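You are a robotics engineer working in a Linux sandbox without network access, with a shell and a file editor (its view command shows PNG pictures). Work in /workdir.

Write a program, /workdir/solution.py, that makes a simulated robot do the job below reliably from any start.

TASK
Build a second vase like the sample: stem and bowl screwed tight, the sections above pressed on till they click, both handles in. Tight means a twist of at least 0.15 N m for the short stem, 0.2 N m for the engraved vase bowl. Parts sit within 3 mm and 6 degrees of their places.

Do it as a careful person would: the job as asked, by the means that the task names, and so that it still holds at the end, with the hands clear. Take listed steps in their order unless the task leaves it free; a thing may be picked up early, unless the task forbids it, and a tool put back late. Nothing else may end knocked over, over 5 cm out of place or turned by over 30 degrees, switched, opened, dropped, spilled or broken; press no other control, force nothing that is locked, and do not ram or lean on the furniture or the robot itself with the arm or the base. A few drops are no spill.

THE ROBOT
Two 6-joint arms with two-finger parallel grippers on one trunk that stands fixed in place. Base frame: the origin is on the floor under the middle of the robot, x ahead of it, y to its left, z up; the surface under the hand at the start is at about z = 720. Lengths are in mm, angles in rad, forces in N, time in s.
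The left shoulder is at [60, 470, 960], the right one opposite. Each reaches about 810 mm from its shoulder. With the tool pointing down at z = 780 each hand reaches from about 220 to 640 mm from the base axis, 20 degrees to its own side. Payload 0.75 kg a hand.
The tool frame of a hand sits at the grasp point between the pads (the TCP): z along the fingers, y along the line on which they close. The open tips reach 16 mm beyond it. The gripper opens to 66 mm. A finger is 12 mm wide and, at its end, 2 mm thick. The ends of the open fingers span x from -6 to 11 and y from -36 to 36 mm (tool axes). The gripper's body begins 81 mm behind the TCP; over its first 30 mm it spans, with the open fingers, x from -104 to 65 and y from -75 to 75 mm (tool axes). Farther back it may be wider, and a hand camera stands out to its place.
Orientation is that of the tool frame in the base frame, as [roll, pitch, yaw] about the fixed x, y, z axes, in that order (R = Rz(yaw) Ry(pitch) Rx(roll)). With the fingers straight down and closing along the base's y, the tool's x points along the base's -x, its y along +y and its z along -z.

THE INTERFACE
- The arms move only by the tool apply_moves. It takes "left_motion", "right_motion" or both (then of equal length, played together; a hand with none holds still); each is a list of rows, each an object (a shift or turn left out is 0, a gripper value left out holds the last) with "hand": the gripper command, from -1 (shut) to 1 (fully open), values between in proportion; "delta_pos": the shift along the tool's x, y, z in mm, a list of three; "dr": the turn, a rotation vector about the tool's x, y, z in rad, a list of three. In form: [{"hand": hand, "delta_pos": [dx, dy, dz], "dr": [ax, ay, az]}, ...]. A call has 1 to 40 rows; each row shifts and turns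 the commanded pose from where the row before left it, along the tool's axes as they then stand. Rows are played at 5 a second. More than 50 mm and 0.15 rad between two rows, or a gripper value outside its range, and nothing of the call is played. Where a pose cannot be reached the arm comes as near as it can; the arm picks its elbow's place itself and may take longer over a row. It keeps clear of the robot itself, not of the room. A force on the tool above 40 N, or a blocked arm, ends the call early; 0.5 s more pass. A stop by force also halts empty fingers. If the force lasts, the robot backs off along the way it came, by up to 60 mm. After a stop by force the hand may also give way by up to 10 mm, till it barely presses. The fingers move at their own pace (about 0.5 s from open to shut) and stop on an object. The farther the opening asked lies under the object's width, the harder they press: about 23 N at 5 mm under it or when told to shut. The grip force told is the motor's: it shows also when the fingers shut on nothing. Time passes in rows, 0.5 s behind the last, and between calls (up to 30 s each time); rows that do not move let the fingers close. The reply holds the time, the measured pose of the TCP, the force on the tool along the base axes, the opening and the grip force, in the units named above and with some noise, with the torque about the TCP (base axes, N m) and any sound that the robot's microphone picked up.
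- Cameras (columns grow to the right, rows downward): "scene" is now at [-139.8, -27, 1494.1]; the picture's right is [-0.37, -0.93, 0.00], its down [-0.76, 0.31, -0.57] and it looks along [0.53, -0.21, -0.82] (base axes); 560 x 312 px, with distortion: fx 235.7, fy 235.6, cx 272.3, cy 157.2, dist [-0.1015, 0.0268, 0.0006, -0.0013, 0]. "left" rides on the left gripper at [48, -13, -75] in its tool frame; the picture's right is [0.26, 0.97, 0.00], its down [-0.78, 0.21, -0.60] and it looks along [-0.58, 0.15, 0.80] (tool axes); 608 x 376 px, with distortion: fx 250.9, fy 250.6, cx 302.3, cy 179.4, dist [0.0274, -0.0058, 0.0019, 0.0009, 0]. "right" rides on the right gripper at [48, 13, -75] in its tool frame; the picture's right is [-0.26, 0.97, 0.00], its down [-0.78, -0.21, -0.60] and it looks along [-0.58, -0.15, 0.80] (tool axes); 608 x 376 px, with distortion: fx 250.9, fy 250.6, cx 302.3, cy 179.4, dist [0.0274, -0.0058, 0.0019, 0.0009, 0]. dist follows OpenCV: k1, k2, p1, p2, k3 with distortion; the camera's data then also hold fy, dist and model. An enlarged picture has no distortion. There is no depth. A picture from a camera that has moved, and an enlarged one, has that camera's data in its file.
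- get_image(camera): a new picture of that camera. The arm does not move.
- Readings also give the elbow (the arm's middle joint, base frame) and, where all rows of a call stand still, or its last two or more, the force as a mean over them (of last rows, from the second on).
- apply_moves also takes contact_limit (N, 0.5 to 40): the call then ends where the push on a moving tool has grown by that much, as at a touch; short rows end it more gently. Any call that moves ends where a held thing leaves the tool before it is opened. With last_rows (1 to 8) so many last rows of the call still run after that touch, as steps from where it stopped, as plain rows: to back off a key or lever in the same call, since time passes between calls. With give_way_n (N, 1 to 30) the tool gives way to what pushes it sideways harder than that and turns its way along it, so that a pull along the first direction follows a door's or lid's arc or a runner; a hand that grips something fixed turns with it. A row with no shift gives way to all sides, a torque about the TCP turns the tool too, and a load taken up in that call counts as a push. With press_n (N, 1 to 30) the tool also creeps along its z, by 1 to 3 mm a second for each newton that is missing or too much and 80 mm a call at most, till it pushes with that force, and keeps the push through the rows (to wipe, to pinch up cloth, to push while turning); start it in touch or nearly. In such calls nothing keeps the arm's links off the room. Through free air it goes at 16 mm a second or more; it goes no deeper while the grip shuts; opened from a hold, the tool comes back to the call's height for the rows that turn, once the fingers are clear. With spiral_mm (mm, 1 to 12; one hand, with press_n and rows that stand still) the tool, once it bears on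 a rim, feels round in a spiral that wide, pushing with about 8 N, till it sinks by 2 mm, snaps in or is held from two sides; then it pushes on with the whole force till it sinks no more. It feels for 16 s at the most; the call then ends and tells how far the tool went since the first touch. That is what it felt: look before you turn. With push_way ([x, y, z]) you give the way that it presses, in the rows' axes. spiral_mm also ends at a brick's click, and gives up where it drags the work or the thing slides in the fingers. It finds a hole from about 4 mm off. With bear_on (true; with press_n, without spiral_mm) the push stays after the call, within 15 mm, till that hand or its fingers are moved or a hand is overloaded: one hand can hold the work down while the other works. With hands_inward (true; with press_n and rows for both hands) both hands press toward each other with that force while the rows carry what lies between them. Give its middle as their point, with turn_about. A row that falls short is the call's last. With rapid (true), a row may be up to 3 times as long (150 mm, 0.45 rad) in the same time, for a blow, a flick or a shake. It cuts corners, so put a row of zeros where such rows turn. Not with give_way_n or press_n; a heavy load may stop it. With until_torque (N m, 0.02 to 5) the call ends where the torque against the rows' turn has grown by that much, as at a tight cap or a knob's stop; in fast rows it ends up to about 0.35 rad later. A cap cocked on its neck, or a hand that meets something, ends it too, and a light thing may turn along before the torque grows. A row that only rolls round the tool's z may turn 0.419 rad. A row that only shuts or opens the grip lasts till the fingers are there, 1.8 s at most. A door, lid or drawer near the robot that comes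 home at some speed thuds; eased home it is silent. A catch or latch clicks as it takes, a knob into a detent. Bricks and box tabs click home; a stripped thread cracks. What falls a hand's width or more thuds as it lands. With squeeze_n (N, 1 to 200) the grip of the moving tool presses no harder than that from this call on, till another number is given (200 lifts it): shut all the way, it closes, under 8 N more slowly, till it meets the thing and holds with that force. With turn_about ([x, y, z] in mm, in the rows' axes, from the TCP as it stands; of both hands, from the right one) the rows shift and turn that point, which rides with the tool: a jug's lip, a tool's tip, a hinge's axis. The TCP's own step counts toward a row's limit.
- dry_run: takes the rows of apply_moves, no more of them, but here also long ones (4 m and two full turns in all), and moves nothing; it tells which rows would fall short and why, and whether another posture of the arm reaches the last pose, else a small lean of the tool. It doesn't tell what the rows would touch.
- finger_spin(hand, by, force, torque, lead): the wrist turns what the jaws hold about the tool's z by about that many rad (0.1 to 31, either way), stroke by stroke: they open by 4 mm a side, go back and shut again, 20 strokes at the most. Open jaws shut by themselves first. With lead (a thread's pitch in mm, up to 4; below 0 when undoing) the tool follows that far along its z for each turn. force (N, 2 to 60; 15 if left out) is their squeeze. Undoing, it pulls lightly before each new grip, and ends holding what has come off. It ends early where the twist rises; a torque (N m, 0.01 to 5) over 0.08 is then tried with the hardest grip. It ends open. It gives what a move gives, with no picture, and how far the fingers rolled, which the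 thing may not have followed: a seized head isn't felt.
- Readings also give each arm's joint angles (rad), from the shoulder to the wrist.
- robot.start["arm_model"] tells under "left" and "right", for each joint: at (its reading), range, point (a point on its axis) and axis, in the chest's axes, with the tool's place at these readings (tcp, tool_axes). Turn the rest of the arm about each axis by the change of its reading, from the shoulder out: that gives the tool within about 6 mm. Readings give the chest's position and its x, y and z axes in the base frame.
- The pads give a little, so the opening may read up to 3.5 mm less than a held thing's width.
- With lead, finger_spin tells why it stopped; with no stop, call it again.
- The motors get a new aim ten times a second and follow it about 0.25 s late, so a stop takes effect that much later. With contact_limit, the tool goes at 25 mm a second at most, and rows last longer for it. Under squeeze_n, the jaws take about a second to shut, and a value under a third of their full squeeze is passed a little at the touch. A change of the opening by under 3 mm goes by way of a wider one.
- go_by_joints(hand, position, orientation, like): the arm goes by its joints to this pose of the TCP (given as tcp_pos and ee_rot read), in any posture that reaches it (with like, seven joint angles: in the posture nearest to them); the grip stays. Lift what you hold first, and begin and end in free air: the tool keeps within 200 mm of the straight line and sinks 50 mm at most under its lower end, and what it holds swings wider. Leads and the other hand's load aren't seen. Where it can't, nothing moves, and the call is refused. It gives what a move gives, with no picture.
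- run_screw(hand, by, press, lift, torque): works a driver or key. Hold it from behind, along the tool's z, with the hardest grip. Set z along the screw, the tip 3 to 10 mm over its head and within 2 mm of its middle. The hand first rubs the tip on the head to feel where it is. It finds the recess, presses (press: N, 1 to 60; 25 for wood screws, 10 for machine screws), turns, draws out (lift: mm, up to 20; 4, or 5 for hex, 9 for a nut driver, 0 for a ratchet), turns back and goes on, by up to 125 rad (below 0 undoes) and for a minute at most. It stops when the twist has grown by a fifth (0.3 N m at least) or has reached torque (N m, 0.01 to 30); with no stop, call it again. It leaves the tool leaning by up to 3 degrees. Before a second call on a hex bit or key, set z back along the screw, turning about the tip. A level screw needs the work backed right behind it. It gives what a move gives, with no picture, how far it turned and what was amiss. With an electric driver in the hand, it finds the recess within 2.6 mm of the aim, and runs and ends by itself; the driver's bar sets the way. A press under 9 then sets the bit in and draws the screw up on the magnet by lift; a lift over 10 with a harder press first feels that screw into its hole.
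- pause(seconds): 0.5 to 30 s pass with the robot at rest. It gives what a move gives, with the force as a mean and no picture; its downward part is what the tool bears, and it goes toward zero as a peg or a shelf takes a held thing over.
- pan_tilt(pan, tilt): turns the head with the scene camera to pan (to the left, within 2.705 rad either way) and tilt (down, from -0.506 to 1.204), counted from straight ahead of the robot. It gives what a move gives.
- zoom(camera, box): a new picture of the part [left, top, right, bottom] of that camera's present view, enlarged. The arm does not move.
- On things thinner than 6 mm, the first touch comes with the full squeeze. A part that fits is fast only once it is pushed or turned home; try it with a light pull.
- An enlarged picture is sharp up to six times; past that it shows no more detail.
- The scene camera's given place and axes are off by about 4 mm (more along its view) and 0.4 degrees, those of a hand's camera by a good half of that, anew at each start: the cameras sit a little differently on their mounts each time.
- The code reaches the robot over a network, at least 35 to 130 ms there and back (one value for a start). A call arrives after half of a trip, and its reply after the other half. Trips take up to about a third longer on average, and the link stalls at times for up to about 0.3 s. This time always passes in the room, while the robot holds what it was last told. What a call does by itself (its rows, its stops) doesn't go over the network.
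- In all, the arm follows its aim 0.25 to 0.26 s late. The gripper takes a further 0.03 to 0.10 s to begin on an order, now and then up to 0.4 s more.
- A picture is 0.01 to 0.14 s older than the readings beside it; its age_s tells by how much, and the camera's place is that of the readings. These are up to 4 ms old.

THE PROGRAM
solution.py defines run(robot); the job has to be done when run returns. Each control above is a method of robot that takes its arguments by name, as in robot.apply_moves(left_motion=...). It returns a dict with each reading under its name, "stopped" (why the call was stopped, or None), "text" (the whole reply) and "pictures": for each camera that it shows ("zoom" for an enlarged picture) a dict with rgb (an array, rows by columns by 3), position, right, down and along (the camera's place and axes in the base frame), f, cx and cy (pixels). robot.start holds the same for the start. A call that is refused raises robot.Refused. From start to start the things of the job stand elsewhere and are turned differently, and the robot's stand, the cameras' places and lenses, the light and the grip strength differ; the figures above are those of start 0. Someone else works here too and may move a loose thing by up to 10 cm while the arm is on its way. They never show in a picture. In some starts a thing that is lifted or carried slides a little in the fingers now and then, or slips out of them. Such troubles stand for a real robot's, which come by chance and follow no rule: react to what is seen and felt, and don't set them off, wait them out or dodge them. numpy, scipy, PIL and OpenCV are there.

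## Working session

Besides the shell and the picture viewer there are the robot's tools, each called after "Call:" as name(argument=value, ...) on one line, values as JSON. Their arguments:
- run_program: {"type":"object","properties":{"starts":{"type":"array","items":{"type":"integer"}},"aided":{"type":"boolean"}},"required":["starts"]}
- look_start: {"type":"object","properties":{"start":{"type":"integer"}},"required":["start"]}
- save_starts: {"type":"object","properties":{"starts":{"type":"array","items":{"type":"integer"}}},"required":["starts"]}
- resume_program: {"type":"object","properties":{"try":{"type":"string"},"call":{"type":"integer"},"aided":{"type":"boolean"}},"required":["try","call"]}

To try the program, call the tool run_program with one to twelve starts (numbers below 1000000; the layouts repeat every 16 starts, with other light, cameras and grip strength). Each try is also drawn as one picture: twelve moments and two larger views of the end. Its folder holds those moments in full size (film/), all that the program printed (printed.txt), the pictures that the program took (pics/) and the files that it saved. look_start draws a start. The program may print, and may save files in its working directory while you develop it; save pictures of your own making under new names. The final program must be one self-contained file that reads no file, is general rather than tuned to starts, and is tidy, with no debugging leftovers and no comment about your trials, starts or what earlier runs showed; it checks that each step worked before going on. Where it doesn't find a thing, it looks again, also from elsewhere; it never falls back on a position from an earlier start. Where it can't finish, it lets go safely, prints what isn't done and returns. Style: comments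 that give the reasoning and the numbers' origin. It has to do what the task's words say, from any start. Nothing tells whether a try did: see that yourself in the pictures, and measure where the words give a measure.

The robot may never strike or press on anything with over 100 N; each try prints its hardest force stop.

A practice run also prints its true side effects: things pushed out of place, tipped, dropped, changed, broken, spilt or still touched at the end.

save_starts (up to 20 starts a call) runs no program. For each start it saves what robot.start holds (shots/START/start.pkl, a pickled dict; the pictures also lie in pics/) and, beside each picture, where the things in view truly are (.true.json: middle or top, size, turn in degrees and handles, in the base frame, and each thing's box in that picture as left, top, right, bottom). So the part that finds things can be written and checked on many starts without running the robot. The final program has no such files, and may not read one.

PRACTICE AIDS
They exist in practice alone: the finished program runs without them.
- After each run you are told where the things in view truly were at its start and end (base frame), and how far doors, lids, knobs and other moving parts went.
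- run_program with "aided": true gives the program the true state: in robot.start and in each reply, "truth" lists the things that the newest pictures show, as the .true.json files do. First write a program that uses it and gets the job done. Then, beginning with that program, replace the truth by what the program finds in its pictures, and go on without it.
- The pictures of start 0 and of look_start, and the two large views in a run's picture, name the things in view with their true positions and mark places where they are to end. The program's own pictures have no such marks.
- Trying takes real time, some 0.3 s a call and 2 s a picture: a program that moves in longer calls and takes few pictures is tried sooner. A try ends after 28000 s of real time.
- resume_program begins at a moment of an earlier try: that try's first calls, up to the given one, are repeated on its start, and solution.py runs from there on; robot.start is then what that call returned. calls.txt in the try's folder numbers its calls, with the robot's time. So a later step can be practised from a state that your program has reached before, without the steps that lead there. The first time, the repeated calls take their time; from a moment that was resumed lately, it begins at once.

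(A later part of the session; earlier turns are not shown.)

```bash
cd /workdir; cat src/e_arm.py
```

```text
# ---------------------------------------------------------------- arms

JOINTS = [0, 1, 3, 4, 5, 6]     # the third of the seven readings is no joint
OPEN = 66.0
# A joint comes to rest at its command + SAG - PLAY after rising and at + SAG + PLAY after
# falling (rad; friction and gravity, measured with steps in free air). Every move refines both.
SAG = 0.001 * vec(0, 18, 9, -0.5, 0.5, 0)
PLAY = 0.001 * vec(5.5, 12.5, 7.5, 2.5, 2.5, 5.5)
SCATTER = 0.001 * vec(1.3, 1.5, 2.2, 2.5, 3.5, 3.0)     # of that rest, from move to move
STIFFNESS = 1000 * vec(43, 265, 227, 10, 37, 10.4)     # N mm per rad that a joint is held off its command
# Balls (centre in the tool frame, radius) that cover the hand: rail, housing, camera, wrist.
HAND_BALLS = np.array([(0, y, -106, 33) for y in (-52, -18, 18, 52)] + [
    (-78, 0, -108, 35), (-42, 0, -122, 25), (51, 0, -79, 25), (0, 0, -152, 35), (0, 0, -200, 42)], float)
# The same for one finger, with y counted outward from its pad.
FINGER_BALLS = np.array([(3.5, 1, 11, 7), (2, 4, -1, 10), (-6, 9, -14, 10), (8, 9, -14, 10), (-9, 13, -30, 13), (9, 13, -30, 13),
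                         (-9, 17, -54, 18), (17, 17, -52, 18)], float)
PAD, TIP = 3.5, 16.0            # the middle of the pads (tool x) and their tips (tool z)
SWEEP = vec(550, 550, 450, 200, 200, 110)       # how far each joint moves the hand, in mm per rad


class Trouble(Exception):
    """A step that went wrong."""


class Chain:
    """The kinematics of one arm, from the robot's own model."""

    def __init__(self, start, hand):
        model = start['arm_model'][hand]
        chest = frame(start['chest position'], Rotation.from_matrix(np.transpose(start['chest axes'])).as_matrix())
        self.at, self.range = np.array(model['at'])[JOINTS], np.array(model['range'])[JOINTS]
        self.points = apply(chest, np.array(model['point'])[JOINTS])
        self.axes = unit(np.array(model['axis'])[JOINTS] @ chest[:3, :3].T)
        self.tool = chest @ frame(model['tcp'], Rotation.from_matrix(np.transpose(model['tool_axes'])).as_matrix())
        self.shoulder = self.points[1]
        self.upper, self.fore = norm(self.points[2] - self.points[1]), norm(self.points[4] - self.points[2])
        self.wrist = norm(self.tool[:3, 3] - self.points[4])

    def links(self, q):
        """The tool's pose and each joint's point and axis, for one posture or a stack of them."""
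        q = np.asarray(q)
        turns = Rotation.from_rotvec(((q - self.at)[..., None] * self.axes).reshape(-1, 3)).as_matrix().reshape(*q.shape, 3, 3)
        R, t = np.broadcast_to(np.eye(3), q.shape[:-1] + (3, 3)), np.zeros(q.shape[:-1] + (3,))
        points, axes = np.empty(q.shape + (3,)), np.empty(q.shape + (3,))
        for i in range(6):
            points[..., i, :], axes[..., i, :] = R @ self.points[i] + t, R @ self.axes[i]
            R = R @ turns[..., i, :, :]
            t = points[..., i, :] - R @ self.points[i]
        T = np.zeros(q.shape[:-1] + (4, 4))
        T[..., :3, :3], T[..., :3, 3], T[..., 3, 3] = R, t, 1
        return T @ self.tool, points, axes

    def pose(self, q):
        return self.links(q)[0]

    def jacobian(self, q, point=None):
        T, points, axes = self.links(q)
        arms = (T[..., None, :3, 3] if point is None else point) - points
        return T, np.swapaxes(np.concatenate([np.cross(axes, arms), axes], -1), -1, -2)

    def solve(self, poses, guesses):
        """The postures for a stack of poses, by Newton's method; NaN where it fails."""
        q, scale = np.array(guesses, float), vec(1, 1, 1, 200, 200, 200)
        busy = np.flatnonzero(np.isfinite(q).all(1))
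        for _ in range(16):
            if len(busy) == 0:
                break
            now, J = self.jacobian(q[busy])
            error, J = difference(poses[busy], now) * scale, J * scale[:, None]
            step = np.linalg.solve(J.swapaxes(1, 2) @ J + 1e-3 * np.eye(6), J.swapaxes(1, 2) @ error[..., None])[..., 0]
            q[busy] += step * 0.5 / np.maximum(np.abs(step).max(1, keepdims=True), 0.5)
            busy = busy[np.abs(error).max(1) > 0.1]
        q[busy] = np.nan
        return q

    def guess(self, poses):
        """Elbow-up postures near a stack of poses; NaN beyond the arm's length."""
        wrist = poses[:, :3, 3] - self.wrist * poses[:, :3, 2] - self.shoulder
        stretch = np.linalg.norm(wrist, axis=1) / (self.upper + self.fore)
        half = np.arccos(np.minimum(stretch, 1))
        slope = np.arctan2(np.hypot(wrist[:, 0], wrist[:, 1]), wrist[:, 2])
        crank = 0.197       # the elbow sits 60 mm ahead of the 300 mm upper arm
        pitch = np.arctan2(np.sum(poses[:, :2, 2] * unit(wrist[:, :2]), 1), poses[:, 2, 2]) % (2 * math.pi)
        q = np.c_[heading(wrist) * self.axes[0][2], slope - half - crank, 2 * half + crank, 0 * half, pitch - slope - half, 0 * half]
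        across = np.einsum('nij,ni->nj', self.pose(q)[:, :3, :3], poses[:, :3, 0])
        q[:, 5] = heading(across) * np.sign(self.axes[5] @ self.tool[:3, 2])
        return np.where(stretch[:, None] < 0.997, q, np.nan)


def distance(balls, posts):
    """From each ball (centre, radius) to the nearest of the posts (x, y, radius, top); below 0 inside."""
    posts = np.reshape(posts, (-1, 4))
    side = np.hypot(balls[..., 0:1] - posts[:, 0], balls[..., 1:2] - posts[:, 1]) - posts[:, 2]
    above = balls[..., 2:3] - posts[:, 3]
    return np.where((side > 0) & (above > 0), np.hypot(side, above), np.maximum(side, above)).min(-1) - balls[..., 3]


class Arm:
    """One arm: its calibration, and moves that allow for its soft, sticky joints."""

    def __init__(self, cell, hand):
        self.cell, self.hand = cell, hand
        start = cell.robot.start
        self.chain = Chain(start, hand)
        self.offsets, self.base = np.zeros(6), np.zeros(3)      # true = read + offsets, then shifted by base
        self.sightings = []
        self.friction = np.c_[SAG, PLAY]
        self.doubt = np.array([np.diag([sag, 0.2 * play]) ** 2 for sag, play in zip(0.001 + 0.25 * np.abs(SAG), PLAY)])
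        self.held, self.hold, self.width = None, None, 0.0      # the Thing in the fingers, its pose in the tool frame, the gap
        self.take(start)
        self.aim, self.command = self.q.copy(), self.chain.pose(self.q)
        self.mount = self.first_mount = inverse(self.command) @ View(start['pictures'][hand]).pose

    def take(self, reply):
        def value(name):
            return reply[f'{self.hand}_{name}']
        read = frame(value('tcp_pos'), Rotation.from_euler('xyz', value('ee_rot')).as_matrix())
        # Joints are read in steps of 0.1 degree, the TCP to 0.1 mm: together they tell more than either.
        q = np.array(value('joint angles'))[JOINTS]
        T, J = self.chain.jacobian(q)
        weight = vec(0.15, 0.15, 0.15, 0.002, 0.002, 0.002) ** -2.0
        self.q = q + np.linalg.solve(J.T @ (J * weight[:, None]) + np.eye(6) / 0.0006 ** 2, J.T @ (weight * difference(read, T)))
        self.gap, self.force, self.torque = value('finger_gap'), np.array(value('wrist_force')), np.array(value('ft_torque'))
        if self.held is not None:
            self.held.pose = self.tool @ self.hold

    # -- where the tool truly is

    def tool_at(self, q):
        return frame(self.base) @ self.chain.pose(np.asarray(q) + self.offsets)

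    @property
    def tool(self):
        return self.tool_at(self.q)

    def postures(self, poses, near=None, loosely=False):
        """The joint readings that put the tool truly at the poses; NaN if out of reach or near a singular posture.

        Plans keep a reserve, which the corrections on the spot (loosely) may use up.
        """
        stack = frame(-self.base) @ np.reshape(poses, (-1, 4, 4))
        q = self.chain.solve(stack, self.chain.guess(stack) if near is None else [near + self.offsets] * len(stack)) - self.offsets
        reserve = 0.04 if loosely else 0.14
        low = np.maximum(self.chain.range[:, 0], [-3.1, -3.1, 0.22 + reserve, -1.6, 0.16, -3.1]) + reserve
        high = np.minimum(self.chain.range[:, 1], [3.1, 3.1, 2.7, 1.6, 3.1, 3.1]) - reserve
        return np.where(((q > low) & (q < high)).all(1, keepdims=True), q, np.nan).reshape(*np.shape(poses)[:-2], 6)

    def reach(self, poses, near=None):
        """The postures for poses that the arm is about to take."""
        q = self.postures(poses, near, loosely=True)
        if np.isnan(q).any():
            raise Trouble(f'the {self.hand} arm cannot reach its place')
        return q

    def learn(self):
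        """Fits joint offsets, base and mount to the sightings: (posture, the hand camera's true pose, its covariance)."""
        prior = np.diag(vec(0.02, 0.02, 0.03, 0.06, 0.06, 0.08, 6, 6, 4, 0.5, 0.5, 0.4, 0.003, 0.003, 0.003) ** -2.0)
        x = np.r_[self.offsets, self.base, difference(self.mount, self.first_mount)]
        for _ in range(4):
            normal, right = prior.copy(), -prior @ x
            for q, seen, cov in self.sightings:
                tool = self.chain.pose(q + x[:6])
                expected = tool @ twist(x[9:], self.first_mount[:3, 3]) @ self.first_mount
                J = np.c_[self.chain.jacobian(q + x[:6], expected[:3, 3])[1], np.eye(6)[:, :3], np.kron(np.eye(2), tool[:3, :3])]
                error = difference(seen, shifted(expected, x[6:9]))
                weight = np.linalg.inv(2 * cov + spread(0.7, 0.002))
                weight /= max(1.0, error @ weight @ error / 20) if len(self.sightings) > 2 else 1.0
                normal += J.T @ weight @ J
                right += J.T @ weight @ error
            x = x + np.linalg.solve(normal, right)
        self.offsets, self.base = x[:6], x[6:9]
        self.mount = twist(x[9:], self.first_mount[:3, 3]) @ self.first_mount

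    # -- keeping clear

    def balls(self, q, gap=None):
        """Balls (..., n, centre and radius) that cover the fingers, the hand, what it holds and the forearm."""
        gap = self.gap if gap is None else gap
        balls = [(FINGER_BALLS + [0, gap / 2, 0, 0]) * [1, side, 1, 1] for side in (1, -1)] + [HAND_BALLS]
        if self.held is not None:
            balls += [np.c_[apply(self.hold @ place, shape.balls[:, :3]), shape.balls[:, 3]] for shape, place in self.held.pieces]
        balls = np.vstack(balls)
        T, points, _ = self.chain.links(np.asarray(q) + self.offsets)
        part = vec(0.2, 0.36, 0.55, 0.78, 1.0)[:, None]
        centres = np.concatenate([balls[:, :3] @ np.swapaxes(T[..., :3, :3], -1, -2) + T[..., None, :3, 3],
                                  points[..., 4:5, :] * (1 - part) + points[..., 2:3, :] * part], -2) + self.base
        radii = np.broadcast_to(np.r_[balls[:, 3], 52, 50, 35, 35, 50][:, None], centres.shape[:-1] + (1,))
        return np.concatenate([centres, radii], -1)

    def room(self, q, posts, gap=None, low=False):
        """The least distance to the posts and to the cell's floor, under which the fingers and their load may go if `low`."""
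        balls = self.balls(q, gap)
        height = balls[..., 2] - balls[..., 3] - self.cell.floor
        first = 2 * len(FINGER_BALLS)
        height = height[..., first:first + len(HAND_BALLS)] if low else height
        return np.minimum(distance(balls, posts).min(-1), height.min(-1))

    def apart(self, q, others):
        """The least distance to the other arm in its postures, less 15 mm for the doubt in both."""
        own, far = self.balls(q)[..., None, :], self.other.balls(others, OPEN).reshape(-1, 4)
        return (np.linalg.norm(own[..., :3] - far[:, :3], axis=-1) - own[..., 3] - far[:, 3]).min((-1, -2)) - 15

    def clearance(self, q, posts):
        return np.minimum(self.room(q, posts), self.apart(q, self.other.q))

    @property
    def other(self):
        return self.cell.arms['left' if self.hand == 'right' else 'right']

    def between(self, a, b, step=12.0):
        """Postures from a (left out) to b, straight in the joints and about `step` mm apart."""
        sweep = np.abs(b - a) @ SWEEP
        count = int(0.7 * sweep / step) + 1
        return a + (b - a) * (np.arange(1, count + 1) / count)[:, None]

    def route(self, goal, posts):
        """Postures that lead to the goal, well clear of everything; None if there is no way."""
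        ends = self.clearance(np.array([self.q, goal]), posts)

        def free(a, b, margin):
            path = self.between(a, b, 20.0)
            # Near its two ends a route may be as close to things as those ends are.
            away = [np.abs(path - end) @ SWEEP for end in (self.q, goal)]
            need = np.minimum(margin, np.minimum(ends[0] - 2 + 0.12 * away[0], ends[1] - 2 + 0.12 * away[1]))
            return (self.clearance(path, posts) > need).all()

        random = np.random.default_rng(0)
        for margin in (35.0, 22.0):
            if free(self.q, goal, margin):
                return [goal]
            vias = []
            for _ in range(260):
                # Vias lie round the direct way, mostly raised or drawn in toward the shoulder.
                via = self.q + (goal - self.q) * np.clip(random.uniform(-0.3, 1.3) + random.normal(0, 0.3, 6), 0, 1)
                via += random.uniform(0, 1) * (vec(0, -0.5, 0.3, 0, 0.1, 0) + random.normal(0, 1, 6) * vec(0.2, 0.3, 0.4, 0, 0.3, 0.3))
                if (via > self.chain.range[:, 0] + 0.1).all() and (via < self.chain.range[:, 1] - 0.1).all() \
                        and via[4] > 0.3 and 0.4 < via[2] < 2.6 and self.tool_at(via)[2, 2] < -0.6:
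                    vias.append(via)
            vias.sort(key=lambda v: norm(v - self.q) + norm(v - goal))
            first, last = [], []
            for via in vias:
                if self.clearance(via, posts) < margin:
                    continue
                leaves, arrives = free(self.q, via, margin), free(via, goal, margin)
                if leaves and arrives:
                    return [via, goal]
                if leaves or arrives:
                    (first if leaves else last).append(via)
            for a, b in sorted(((a, b) for a in first[:14] for b in last[:14]), key=lambda pair: norm(pair[0] - pair[1])):
                if free(a, b, margin):
                    return [a, b, goal]
        return None

    # -- moving

    def play(self, poses, opening=None, **options):
        """Plays commanded poses as rows. The robot rounds rows to 0.1 mm and 0.01 degree, so they are rounded here."""
        rows = []
        for k, T in enumerate(poses):
            D = inverse(self.command) @ T
            shift, turn = D[:3, 3].round(1), np.radians(np.degrees(rotvec(D[:3, :3])).round(2))
            self.command = self.command @ frame(shift, rot(turn))
            rows.append({'delta_pos': shift.tolist(), 'dr': turn.tolist()})
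            if (len(poses) - 1 - k) % 4 == 0:
                aim = self.chain.solve(self.command[None], [self.aim])[0]
                self.aim = np.where(np.isnan(aim), self.aim, aim)
        if opening is not None:
            rows[0]['hand'] = float(np.clip(2 * opening / OPEN - 1, -1, 1))
        for i in range(0, len(rows), 40):
            reply = self.cell.call('apply_moves', **{self.hand + '_motion': rows[i:i + 40]}, **options)
            lost = self.held is not None and self.gap < 0.6 * self.width
            if lost:
                self.held = None
            if reply['stopped'] or 'short by' in reply['text']:
                self.resync()
                raise Trouble(f"the {self.hand} arm stopped: {reply['stopped'] or 'out of reach'}")
            if lost:
                raise Trouble(f'the {self.hand} hand lost its load')

    def shift(self, by, step=2.0):
        """Shifts the command without turning it: such rows scatter by 0.3 mm, rows that turn by 1 mm."""
        count = int(norm(by) / step) + 1
        self.play([shifted(self.command, np.array(by) * k / count) for k in range(1, count + 1)])

    def send(self, aims, **options):
        """Plays commanded postures, split where a row would be too long."""
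        poses = [self.command]
        for before, aim in zip([self.aim] + list(aims), aims):
            D = inverse(poses[-1]) @ self.chain.pose(aim)
            count = int(max(norm(D[:3, 3]) / 42, norm(rotvec(D[:3, :3])) / 0.135)) + 1
            poses += list(self.chain.pose(before + (aim - before) * (np.arange(1, count + 1) / count)[:, None]))
        self.play(poses[1:], **options)

    def follow(self, path, **options):
        """Takes the joints along a path of readings; each command leads its joint by the friction."""
        path = np.vstack([self.q, path])
        sag, play = self.friction.T
        slack, aims, run = np.clip(self.q - self.aim, sag - play, sag + play), [], np.zeros(6)
        for before, q in zip(path, path[1:]):
            way = np.sign(q - before) * (np.abs(q - before) > 1e-4)
            run = np.where(way * run < 0, 0, run) + way * np.abs(q - before)
            wanted = np.where(way != 0, sag - way * play, slack)
            if np.abs(wanted - slack).max() > 0.008:    # take up the play first, so that all joints start together
                aims.append(before - wanted)
            slack = wanted
            aims.append(q - slack)
        self.send(aims + aims[-1:], **options)
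        self.note_friction(run, norm((path[-1] - path[0])[1:3]))

    def note_friction(self, run, distance):
        """A Kalman step for sag and play of each joint that has just run one way."""
        self.doubt[:, 0, 0] += (0.6 * SAG * distance) ** 2 + 0.0004 ** 2
        for joint in np.flatnonzero(np.abs(run) > 0.005):
            row, doubt = vec(1, -np.sign(run[joint])), self.doubt[joint]
            gain = doubt @ row / (row @ doubt @ row + SCATTER[joint] ** 2)
            surprise = self.q[joint] - self.aim[joint] - row @ self.friction[joint]
            self.friction[joint] += gain * np.clip(surprise, -0.012, 0.012)
            self.doubt[joint] -= np.outer(gain, row @ doubt)

    def resync(self):
        """Sets the command anew where the arm stands: no reading tells it after a call that ended early."""
        T = self.chain.pose(self.q - self.friction[:, 0])
        position, angles = T[:3, 3].round(1), Rotation.from_matrix(T[:3, :3]).as_euler('xyz').round(3)
        self.command = frame(position, Rotation.from_euler('xyz', angles).as_matrix())
        self.aim = self.q - self.friction[:, 0]
        with contextlib.suppress(self.cell.robot.Refused):
            self.cell.call('go_by_joints', hand=self.hand, position=position.tolist(), orientation=angles.tolist(),
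                           like=np.insert(self.q, 2, 0).tolist())

    def travel(self, goal, posts, **options):
        """Goes round the posts to a posture. False if there is no way."""
        route = self.route(goal, posts)
        if route is None:
            return False
        path = [self.q]
        for via in route:
            leg = self.between(path[-1], via, 22.0 if self.held is not None else 34.0)
            ease = np.linspace(0, 1, len(leg) + 3)[1:]
            path += list(path[-1] + (via - path[-1]) * (0.5 * ease + 0.5 * np.sin(ease * math.pi / 2) ** 2)[:, None])
        self.follow(path[1:], **options)
        return True

    def glide(self, T, step=8.0, **options):
        """Goes straight to the pose T, by about `step` mm a row."""
        start = self.tool
        way = difference(T, start)
        count = int(max(norm(way[:3]), 150 * norm(way[3:])) / step) + 1
        self.follow(self.reach([twist(way * k / count, start[:3, 3]) @ start for k in range(1, count + 1)], self.q), **options)

    def rise(self, by):
        self.glide(shifted(self.tool, UP * by))

    def settle(self, T, point=(0, 0, 0), within=0.4):
        """Brings a point of the tool (tool frame) to its place at the pose T, ready to go on straight down.

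        The joints come in from the side on which they will go on, so that no play is left to take up.
        """
        q = self.reach(T, self.q)
        J = self.chain.jacobian(q + self.offsets)[1]
        way = np.sign(np.linalg.solve(J, vec(0, 0, -1, 0, 0, 0))[:3]) * [0, 1, 1] + [1, 0, 0]
        lead = way * vec(0.005, 0.007, 0.014)
        lead = np.r_[lead, np.linalg.solve(J[3:, 3:], -J[3:, :3] @ lead)]
        for _ in range(4):
            self.follow([q - 1.7 * lead, q - lead])
            for part in (0.55, 0.8, 0.9, 0.9):
                self.shift(part * (apply(T, point) - apply(self.tool, point)), 4.0)
                error = apply(T, point) - apply(self.tool, point)
                if norm(error[:2]) < within and abs(error[2]) < 1.0 + within:
                    return

    def lower(self, by, stride):
        """Shifts straight down from a settled pose, `stride` mm to a call, and checks that nothing is in the way."""
        goal = self.tool[2, 3] - by
        for _ in range(int(by / stride) + 3):
            before = self.tool[2, 3]
            if before - goal < 0.6:
                return
            step = min(stride, 0.9 * (before - goal))
            self.shift(-UP * step, stride / 4)
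            if before - self.tool[2, 3] < step - 3.5:
                raise Trouble(f'something is in the way of the {self.hand} hand')

    def close_on(self, thing, width):
        """Shuts the fingers on a thing and checks that they stopped at its width."""
        self.play([self.command] * 4, 0)
        if not 0.6 * width < self.gap < width + 4.5:
            raise Trouble(f'the fingers stopped at {self.gap:.0f} mm instead of {width:.0f}')
        self.held, self.hold, self.width = thing, inverse(self.tool) @ thing.pose, self.gap

    def let_go(self, opening):
        self.held = None
        self.play([self.command] * 4, min(opening, OPEN))

    def press(self, force, rows=2):
        """Presses down with what the hand holds, by commanding the soft joints beyond where they stand.

        Friction swallows about 5 N of the force.
        """
        J = self.chain.jacobian(self.q + self.offsets, self.held.place - self.base)[1]
        aim = self.q - self.friction[:, 0] - J[2] * force / STIFFNESS
        self.send([self.aim + (aim - self.aim) * min(k / rows, 1) for k in range(1, rows + 2)])

    def roll(self, angle):
        count = int(abs(angle) / 0.4) + 1
        self.play([self.command @ frame(R=rot([0, 0, angle * k / count])) for k in range(1, count + 1)])

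    def orbit(self, angle, sink=0.0):
        """Turns the hand about the line between the middles of its pads, while it sinks by so many mm."""
        count = int(abs(angle) / 0.14) + 1
        self.play([shifted(self.command @ twist(vec(0, 0, 0, 0, 0, angle * k / count), vec(PAD, 0, 0)), -UP * sink * k / count)
                   for k in range(1, count + 1)])
```

```bash
cd /workdir; cat src/f_cell.py src/g_plan.py
```

```text
# ---------------------------------------------------------------- the cell

WALL = 1e5      # a post this wide is a straight wall


class Cell:
    """The robot with its cameras, and what is known of the things on the table."""

    def __init__(self, robot):
        self.robot, self.arms, self.heard = robot, {}, ''
        self.lenses = {name: View(picture) for name, picture in robot.start['pictures'].items()}
        self.greys = {}                 # the table's colour in each camera
        self.head_error = np.eye(4)     # takes the head camera's told pose to its true one
        self.things = {}                # name: Thing. The new vase is the foot with more and more pieces.
        self.missing = dict(KIT)        # name: pieces, of what has yet to be found
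        self.vacated = []               # posts of parts that have been taken away: there is table
        self.random = np.random.default_rng(0)
        for hand in ('left', 'right'):
            self.arms[hand] = Arm(self, hand)
        self.left, self.right = self.arms.values()

    def call(self, name, **options):
        reply = getattr(self.robot, name)(**options)
        if 'left_tcp_pos' in reply:
            for arm in self.arms.values():
                arm.take(reply)
        self.heard += ''.join(line for line in reply['text'].splitlines() if 'heard' in line)
        return reply

    def look(self, camera, at=None, span=30.0):
        """A picture; with `at`, enlarged so that it reaches about `span` mm above and below that point."""
        lens, arm = self.lenses[camera], self.arms.get(camera)
        if arm is not None:
            lens.pose = arm.tool @ arm.mount
        if at is None:
            picture = self.call('get_image', camera=camera)['pictures'][camera]
        else:
            half = np.clip(span * lens.scale(at) / lens.size[1], 1 / 12, 1 / 2) * lens.size
            middle = np.clip(lens.project(at), half, lens.size - half)
            corners = [int(round(v)) for v in (*(middle - half), *(middle + half))]
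            picture = self.call('zoom', camera=camera, box=corners)['pictures']['zoom']
        if camera not in self.greys:    # each camera's first picture shows mostly table at its top
            self.greys[camera] = np.median(np.float32(picture['rgb'])[:120].reshape(-1, 3), axis=0)
        view = View(picture, None, self.greys[camera])
        view.pose = lens.pose = self.head_error @ view.pose if arm is None else lens.pose
        if arm is not None:
            view.fingers = [Body(fingers(arm.gap), inverse(arm.mount))]
        return view

    # -- what stands where

    def standing(self, *but):
        return [thing for name, thing in self.things.items()
                if name not in but and all(thing is not arm.held for arm in self.arms.values())]

    def scenery(self, *but):
        return [body for thing in self.standing(*but) for body in thing.bodies(drawn=False)]

    def posts(self, *but):
        """What the arms keep clear of: the things, the robot's plate, and the unknown tools behind the kit."""
        back = max((thing.place[0] for thing in self.things.values()), default=WALL) + 170
        return [(PLATE_EDGE - WALL, 0, WALL, PLATE_TOP), (back + WALL, 0, WALL, TABLE + 150)] + [
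            post for thing in self.standing(*but) for post in thing.posts()]

    @property
    def floor(self):
        """Hands stay above low clutter, and above anything that has not been found."""
        return TABLE + max([30] + [place[2, 3] + shape.height for pieces in self.missing.values() for shape, place in pieces])

    def in_reach(self, P):
        return P[0] > PLATE_EDGE and min(norm((P - arm.chain.shoulder)[:2]) for arm in self.arms.values()) < 780

    # -- going places

    def park(self, arm):
        """Takes the arm up and to its own side, out of the head's view of the table."""
        side = np.sign(arm.chain.shoulder[1])
        q = arm.reach(facing([280, 500 * side, 1080], 0.13 * side, 0.1))
        return np.abs(q - arm.q).max() < 0.05 or arm.travel(q, self.posts())

    def go(self, arm, T, then=(), **options):
        """Takes the tool to the pose T. The other arm gives way if it stands there or at the poses that follow."""
        postures = arm.reach([T, *then])
        if arm.apart(postures, arm.other.q).min() < 10 or not arm.travel(postures[0], self.posts(), **options):
            if not (self.park(arm.other) and arm.travel(postures[0], self.posts(), **options)):
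                raise Trouble(f'the {arm.hand} arm finds no way')

    def visit(self, arm, targets, turn=None, lean=None):
        """Takes the hand to where its camera sees the most of some points on the table. False if there is no such place."""
        choices, posts, plate = [], self.posts(), [Body(PLATE, np.eye(4))]
        for _ in range(90):
            P = self.random.choice(targets) + self.random.normal(0, 90, 3)
            P[2] = self.floor + self.random.uniform(100, 190)
            T = facing(P, heading(P - arm.chain.shoulder), self.random.uniform(-0.2, 0.7) if lean is None else lean,
                       self.random.uniform(-2.5, 2.5) if turn is None else turn)
            q = arm.postures(T)
            if q[2] < 2.4 and arm.clearance(q, posts) > 45:
                eye = apply(T, arm.mount[:3, 3])
                seen = (unit(targets - eye) @ T[:3, :3] @ unit(vec(-0.4, 0, 0.9)) > 0.92) & ~hidden(targets, eye, plate)
                choices.append((np.sum(seen / np.linalg.norm(targets - eye, axis=1)), q))
        choices.sort(key=lambda choice: -choice[0])
        return any(worth > 0 and arm.travel(q, posts) for worth, q in choices[:3])

    def watch(self, arm, P, busy):
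        """Puts the arm's camera where it sees P from the side, clear of the other arm's postures `busy`."""
        posts, scenery = self.posts(), self.scenery('foot') + [Body(PLATE, np.eye(4))]
        ray = unit(vec(-0.42, 0.1 * np.sign(arm.chain.shoulder[1]), 0.9))     # passes between the open fingers
        points = P + np.array([(x, y, z) for x, y in ((15, 0), (-15, 0), (0, 15), (0, -15)) for z in (-15, 0, 15)])

        def cost(q):
            if np.isnan(q[0]) or arm.room(q, posts, OPEN) < 15 or arm.apart(q, busy) < 25:
                return math.inf
            T = arm.tool_at(q)
            eye = apply(T, arm.mount[:3, 3])
            askew = norm(swing(P - eye, T[:3, :3] @ ray))
            return norm(P - eye) / 100 + 2 * abs(unit(eye - P)[2] - 0.15) + 4 * hidden(points, eye, scenery).mean() + 15 * askew ** 2

        choices = []
        for aside, slope, far in itertools.product((0, -0.2, 0.2, -0.4, 0.4), (0.15, 0.3, 0.45, 0.6), (240, 270, 300, 340, 390)):
            T = facing([0, 0, 0], heading(P - arm.chain.shoulder) + aside, math.pi / 2 - slope - 0.44)
            q = arm.postures(shifted(T, P - apply(T, arm.mount[:3, 3] + far * ray)))
            choices.append((cost(q) + 0.5 * abs(aside), q))
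        choices.sort(key=lambda choice: choice[0])
        if choices[0][0] < math.inf and cost(arm.q) < choices[0][0] + 0.5:
            return True
        return any(price < math.inf and arm.apart(q, arm.other.q) > 10 and arm.travel(q, posts, opening=OPEN)
                   for price, q in choices[:6])

    # -- finding things

    def overview(self):
        """Enlarged pictures from the head, of all the table that the arms can reach."""
        for arm in self.arms.values():
            self.park(arm)
        return [self.look('scene', vec(x, y, TABLE + 20), 150) for y in (380, 60, -260) for x in (330, 560)]

    def seek(self, views):
        """Looks for the missing things in some views. True if nothing that matters is missing any more."""
        for name, thing in search(views, self.missing, self.standing(), self.in_reach).items():
            self.things[name] = thing
            del self.missing[name]
        return set(self.missing) <= {'sign'}

    def confirm(self, name, views):
        """Fits a thing anew in the view that shows it best. If it is not there, it is missing from now on."""
        thing, others = self.things[name], self.scenery(name)
        view = best_view(views, thing, others)
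        slide_onto(view, thing, others, 9)
        if pin_down(view, thing, others) < 0.8 * enough(thing):
            self.missing[name] = self.things.pop(name).pieces
        return name in self.things

    def tour(self, views):
        """Looks for what is missing with the hands' cameras, first where the given views could not see."""
        points = np.array([(x, y, TABLE + 10) for x in range(200, 760, 40) for y in range(-480, 680, 40)], float)
        points = points[[self.in_reach(P) for P in points]]
        seen = np.any([view.shows(points) & ~hidden(points, view.eye, self.scenery() + view.screens) for view in views], axis=0)
        middle = np.mean([thing.place for thing in self.things.values()] or points, axis=0)
        points = points[np.argsort(np.linalg.norm(points - middle, axis=1) - 400 * ~seen)]
        for _ in range(16):
            arm = min(self.arms.values(), key=lambda a: norm(points[0] - a.chain.shoulder))
            near = np.linalg.norm(points - points[0], axis=1) < 70
            self.park(arm.other)
            if self.visit(arm, points[near]):
                view = self.look(arm.hand)
                if self.seek([view]):
                    return
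                near = view.shows(points, 40) & (view.depth(points) < 330) & ~hidden(points, view.eye, self.scenery() + view.screens)
            points = points[1:][~near[1:]]
            if len(points) == 0:
                break
        raise Trouble('cannot find: ' + ', '.join(self.missing))

    def review(self):
        """Checks from the head that everything stands where it is thought to, and finds what doesn't."""
        views = self.overview()
        for name, thing in list(self.things.items()):
            others = self.scenery(name)
            if thing in self.standing() and exposure(best_view(views, thing, others), thing, others)[1] > 0.8:
                self.confirm(name, views)
        if not self.seek(views):
            self.tour(views)

    def survey(self):
        """Finds everything, and where the hands and their cameras truly are."""
        for arm in self.arms.values():
            arm.resync()
        self.call('pan_tilt', pan=0.05, tilt=0.9)
        self.lenses['scene'] = View(self.call('get_image', camera='scene')['pictures']['scene'])
        views = self.overview()
        self.seek(views)
        if len(self.things) < 4:
            raise Trouble('the head does not see the kit')
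        views += self.calibrate(views)
        if not self.seek(views):
            self.tour(views)

    # -- calibration

    def find_mount(self, arm, view):
        """The camera's place on the hand, from where it sees the open fingers."""
        view.pose, view.fingers = arm.first_mount, []
        # Here the world is the tool frame; the plate of the base frame lies far outside the picture.
        fit([(view, Mover(view.eye, 2.5, 0.003))], [Body(fingers(arm.gap), np.eye(4))], (5, 4, 3, 2, 1.5, 1, 0.7))
        arm.mount = arm.first_mount = view.pose
        view.pose, view.fingers = arm.tool @ arm.mount, [Body(fingers(arm.gap), inverse(arm.mount))]

    def resect(self, view, reaches):
        """Fits a camera's pose to the things. Returns its covariance, or None if too few edges agree."""
        camera = Mover(view.eye, 10, 0.05)
        counts = fit([(view, camera)], [body for thing in self.standing() for body in thing.bodies()], reaches)
        return camera.cov if share(counts) > 0.4 and counts[:, 1].sum() > 80 else None

    def sight(self, arm, view):
        """Finds the hand camera's true pose in a view; the readings may be off by several degrees."""
        bodies, expected, best = [body for thing in self.standing() for body in thing.bodies()], view.pose, (-1, None)
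        for roll in np.radians(np.arange(-8, 9, 2) if not arm.sightings else (-2, 0, 2)):
            view.pose = expected @ frame(R=rot([0, 0, roll]))
            shift, score = best_shift(view, bodies, bodies, 39 if len(arm.sightings) < 3 else 19)
            if score > best[0]:
                best = score, view.pose @ frame(R=rot([shift[1] / 280, -shift[0] / 280, 0]))
        view.pose = best[1]
        return self.resect(view, (10, 7, 5, 3, 2, 1.5))

    def calibrate(self, overview):
        """Sights the things from postures that differ in every joint, then fits things and cameras together."""
        places, shots = np.array([thing.place + 10 * UP for thing in self.standing('sign')]), []
        for arm in self.arms.values():
            for k, (turn, lean) in enumerate(((0, 0.1), (1.2, 0.0), (-1.2, 0.3), (0, 0.5), (0.6, -0.1), (-0.6, 0.1)) * 2):
                if len(arm.sightings) < 6 and self.visit(arm, places, turn, lean):
                    view = self.look(arm.hand)
                    if not arm.sightings:
                        self.find_mount(arm, view)
                    cov = self.sight(arm, view)
                    if cov is not None:
                        shots.append((arm, arm.q, view))
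                        arm.sightings.append((arm.q, view.pose, cov))
                        arm.learn()
            if len(arm.sightings) < 3:
                raise Trouble(f'the {arm.hand} camera does not recognise the kit')
            self.park(arm)
        head = Mover(overview[0].eye, 6, 0.01)
        movers = {thing: Mover(thing.middle, (8, 8, 0.01), (0, 0, 0.1)) for thing in self.standing()}
        fit([(view, head) for view in overview] + [(view, Mover(view.eye, 10, 0.05)) for _, _, view in shots],
            [body for thing, mover in movers.items() for body in thing.bodies(mover)], (3, 2, 1.2))
        self.head_error = head.motion
        for thing, mover in movers.items():
            thing.pose = mover.motion @ thing.pose
        for arm in self.arms.values():
            refitted = [(q, view, self.resect(view, (1.2,))) for whose, q, view in shots if whose is arm]
            arm.sightings = [(q, view.pose, cov) for q, view, cov in refitted if cov is not None]
            arm.learn()
        return [view for _, _, view in shots]


# ---------------------------------------------------------------- choosing grasps and places

# Where the pads meet each part: height on the part, distance behind the fingertips, the gap they then
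# read and the opening to come with. They hold the widest ring, the foot by its stud, a handle by its top.
Grip = collections.namedtuple('Grip', 'height depth gap opening')
GRIPS = {'foot': Grip(32, 6, 7.0, 36), 'bead': Grip(5.5, 2, 35.3, 56), 'stem': Grip(15, 4.5, 26.7, 50),
         'bowl': Grip(45, 5, 56.6, OPEN), 'band': Grip(8, 4, 58.0, OPEN), 'shoulder': Grip(7, 3.5, 57.4, OPEN),
         'collar': Grip(7.5, 3.5, 30.7, 52), 'neck': Grip(14, 4, 22.9, 46), 'knop': Grip(12, 5, 28.8, 52),
         'mouth': Grip(44, 7, 52.1, OPEN), 'handle': Grip(77.5, 6.5, 7.3, 32), 'block': Grip(16, 6, 49.0, OPEN)}
PARTS = {**SHAPES, 'handle': HANDLE, 'block': BLOCK}
Grasp = collections.namedtuple('Grasp', 'cost arm hold balls')
AWKWARD = 2.5       # the cost from which another way is looked for


def pinch(name, towards, lean):
    """The tool's pose in a part's frame when the middles of the pads meet it. The fingers close level."""
    grip = GRIPS[name]
    return facing([6 if name == 'handle' else 0, 0, grip.height], towards, lean) @ frame([-PAD, 0, grip.depth - TIP])


def holds(name):
    """The costs and the poses of all ways to hold a part."""
    if name == 'handle':    # leaning so that the hand will clear the vase's mouth
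        ways = [(3 * abs(lean - 0.52), math.pi, lean) for lean in (0.42, 0.52, 0.65, 0.8)]
    else:
        free = {'shoulder': 0.55, 'block': 0.1}.get(name, math.pi)      # off the lugs; flat on the block's sides
        ways = [(2 * abs(lean) + 0.3 * (lean < 0), towards, lean) for towards in np.arange(36) * math.pi / 18
                if abs(wrap(towards, math.pi)) < free for lean in (0, 0.15, 0.3, 0.45, 0.6, -0.2, -0.4, -0.6)]
    return np.array([way[0] for way in ways]), np.array([pinch(name, *way[1:]) for way in ways])


def approach(name, T):
    """The tool's poses, on a new axis before the last two: at a grip, over the part, and back from there for a look."""
    over = shifted(T, UP * (PARTS[name].height - GRIPS[name].height + GRIPS[name].depth + 5))
    return np.stack([T, over, over @ frame([0, 0, -32])], -3)


def all_round(T, count=24, cost=0.0):
    return [(cost, T @ frame(R=rot(UP * 2 * math.pi * k / count))) for k in range(count)]


def crowding(room):
    """The cost of coming close to something. The balls are 3 to 8 mm bigger than the hand."""
    return np.where(room > 1, np.maximum(14 - room, 0) / 5, math.inf)


def strain(arm, name, poses, posts):
    """The costs of series of tool poses (close to things, nearly stretched, wrist turned far), and their postures."""
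    q = arm.postures(poses)
    able = np.isfinite(q).all((1, 2))
    costs = np.full(len(q), math.inf)
    if able.any():
        costs[able] = crowding(arm.room(q[able], posts, GRIPS[name].opening, low=True).min(1)) \
            + 3 * np.maximum(0.8 - q[able, :, 2].min(1), 0) + np.abs(q[able, 0]) @ vec(0, 0, 0, 0.5, 0, 0.15)
    return costs, q


class Planner(Cell):
    """Chooses the arm, the grasp and the place for each move."""

    @property
    def vase(self):
        return self.things['foot']

    def piece(self, name):
        """A section's pose in the vase's frame; None if it isn't on yet."""
        return next((place for shape, place in self.vase.pieces if shape is SHAPES[name]), None)

    def grasps(self, name, pose, posts):
        """The ways in which either arm can take a part that stands at a pose, the easiest first."""
        prices, poses = holds(name)
        found = []
        for arm in self.arms.values():
            costs, q = strain(arm, name, approach(name, pose @ poses), posts)
            found += [Grasp(prices[k] + costs[k], arm, poses[k], arm.balls(q[k], GRIPS[name].opening))
                      for k in np.argsort(prices + costs)[:80] if costs[k] < math.inf]
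        return sorted(found, key=lambda grasp: grasp.cost)

    def best_goal(self, name, arm, hold, goals):
        """Of the goals (cost, pose of the part), the easiest one to reach with a hold: its cost, pose and postures."""
        tools = np.array([goal for _, goal in goals]) @ hold
        posts = self.posts(name, 'foot') if goals[0][1][2, 3] > TABLE + 10 else self.posts(name)
        costs, q = strain(arm, name, np.stack([tools, shifted(tools, UP * 45)], 1), posts)
        costs += [cost for cost, _ in goals]
        return costs.min(), goals[costs.argmin()][1], q[costs.argmin()]

    def plan(self, name, grasps, goals):
        """The easiest of the grasps that also reaches one of the goals, with the cost of both."""
        best, tried = Grasp(math.inf, None, None, None), collections.Counter()
        for grasp in grasps if goals else []:
            kind = grasp.arm, round(grasp.hold[2, 0], 2)        # grasps of the same lean reach much the same goals
            tried[kind] += 1
            if grasp.cost < best.cost and tried[kind] <= 2:
                cost = grasp.cost + self.best_goal(name, grasp.arm, grasp.hold, goals)[0]
                best = grasp._replace(cost=cost) if cost < best.cost else best
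        return best

    def seats(self, name):
        """The poses in which a section may sit on the vase, each with a cost."""
        seat = self.vase.pose @ frame(UP * SEATS[name])
        if name == 'shoulder':      # best with a lug toward the arm that brings the handles
            seat = seat @ frame(R=rot(UP * (heading(self.right.chain.shoulder - self.vase.place) - heading(seat[:3, 0]))))
            return [(2 * abs(wrap(k * math.pi / 12, math.pi)), T) for k, (_, T) in enumerate(all_round(seat))]
        if name == 'mouth':         # on the sample a petal points along the lugs
            return all_round(seat @ frame(R=self.piece('shoulder')[:3, :3]), 8)
        return all_round(seat)

    @staticmethod
    def tower(site, name):
        """The posts of the vase when a section's turn comes. It wanders by a centimetre while it is screwed."""
        count = ORDER.index(name)
        posts = Thing(KIT['sample'][:count], frame(site)).posts()
        return [(x, y, radius + 10, top) for x, y, radius, top in posts]

    def free_places(self, name, room):
        """Places for a thing with some mm of room all round it; among the kit, where the table is known to be."""
        posts = np.array([post for thing in self.standing(name) for post in thing.posts()])
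        known = np.array([post for thing in self.things.values() for post in thing.posts()] + self.vacated)
        radius = PARTS[name].radius
        front, back = max((known[:, 0] - known[:, 2]).min() + radius + 15, PLATE_EDGE + 95), known[:, 0].max()
        right, left = known[:, 1].min() + radius, known[:, 1].max() + 60
        places = np.array([(x, y, TABLE) for x in np.arange(front, max(back, front + 1), 12) for y in np.arange(right, left, 12)])
        gaps = np.linalg.norm(places[:, None, :2] - posts[:, :2], axis=-1) - posts[:, 2] - radius
        return places[(gaps > room).all(1)]

    def resting_places(self, name, posts):
        """Poses on the table, with costs, from which a thing is easily taken: parts by the left hand, handles by the right."""
        thing, places = self.things[name], self.free_places(name, 22)
        costs = np.linalg.norm(places - thing.place, axis=1) / 500
        if len(places) == 0:
            return []
        if name == 'block':
            poses = np.array([frame(P, thing.pose[:3, :3]) for P in places])
            for _, place in thing.pieces[1:]:
                costs += strain(self.right, 'handle', approach('handle', poses @ place @ pinch('handle', math.pi, 0.52)), posts)[0]
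            return [(costs[k], poses[k]) for k in np.argsort(costs)[:60] if costs[k] < math.inf]
        poses = np.array([frame(P, rot(UP * heading(P - self.left.chain.shoulder))) for P in places])
        costs += np.min([2 * lean + strain(self.left, name, approach(name, poses @ pinch(name, 0, lean)), posts)[0]
                         for lean in (0, 0.3)], axis=0)
        # Both the easiest places and the easy ones nearest to the right arm, which may have to bring it.
        nearest = costs + np.linalg.norm(places - self.right.chain.shoulder, axis=1) / 40
        chosen = set(np.argsort(costs)[:6]) | set(np.argsort(nearest)[:30:3])
        return [goal for k in chosen if costs[k] < math.inf for goal in all_round(poses[k], 12, costs[k])]

    def choose_site(self):
        """Where to build: in easy reach of both arms, and so that the growing vase stands in the way of few grasps."""
        foot, places = self.vase, self.free_places('foot', 16)
        stay = np.linalg.norm(places - foot.place, axis=1).min(initial=99) < 10
        places = np.vstack([foot.place, places]) if stay else places
        to_left, to_right = (np.linalg.norm((places - arm.chain.shoulder)[:, :2], axis=1) for arm in self.arms.values())
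        # Beyond 500 mm the left hand can't stand upright over the mouth, beyond 690 the right can't bring a handle.
        costs = (np.maximum(to_left - 450, 0) + np.maximum(to_right - 630, 0) + 20 * np.maximum(to_left - 490, 0)
                 + 20 * np.maximum(to_right - 685, 0)) / 40
        costs[0] -= 1.0 * stay
        # The left hand has to swing all round while it screws.
        costs += crowding(distance(np.c_[places + UP * 165, 90 + 0 * costs], self.posts(*ORDER)) + 14) * 3
        order = np.argsort(costs)[:120]
        for count, name in enumerate(ORDER[1:], 1):
            grasps = self.grasps(name, self.things[name].pose, self.posts(*ORDER[:count + 1]))[::2]
            prices, balls = np.array([grasp.cost for grasp in grasps]), np.array([grasp.balls for grasp in grasps])
            for k in order if grasps else []:
                extra = np.min(prices + crowding(distance(balls, self.tower(places[k], name)).min((1, 2)))) - prices[0]
                costs[k] += min(extra, AWKWARD)     # at worst the part is set aside first
        lifts = self.grasps('foot', foot.pose, self.posts('foot'))
        for k in order[np.argsort(costs[order])]:
            if stay and k == 0 or self.plan('foot', lifts, all_round(frame(places[k]))).cost < math.inf:
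                return places[k]
        raise Trouble('there is no place to build')
```

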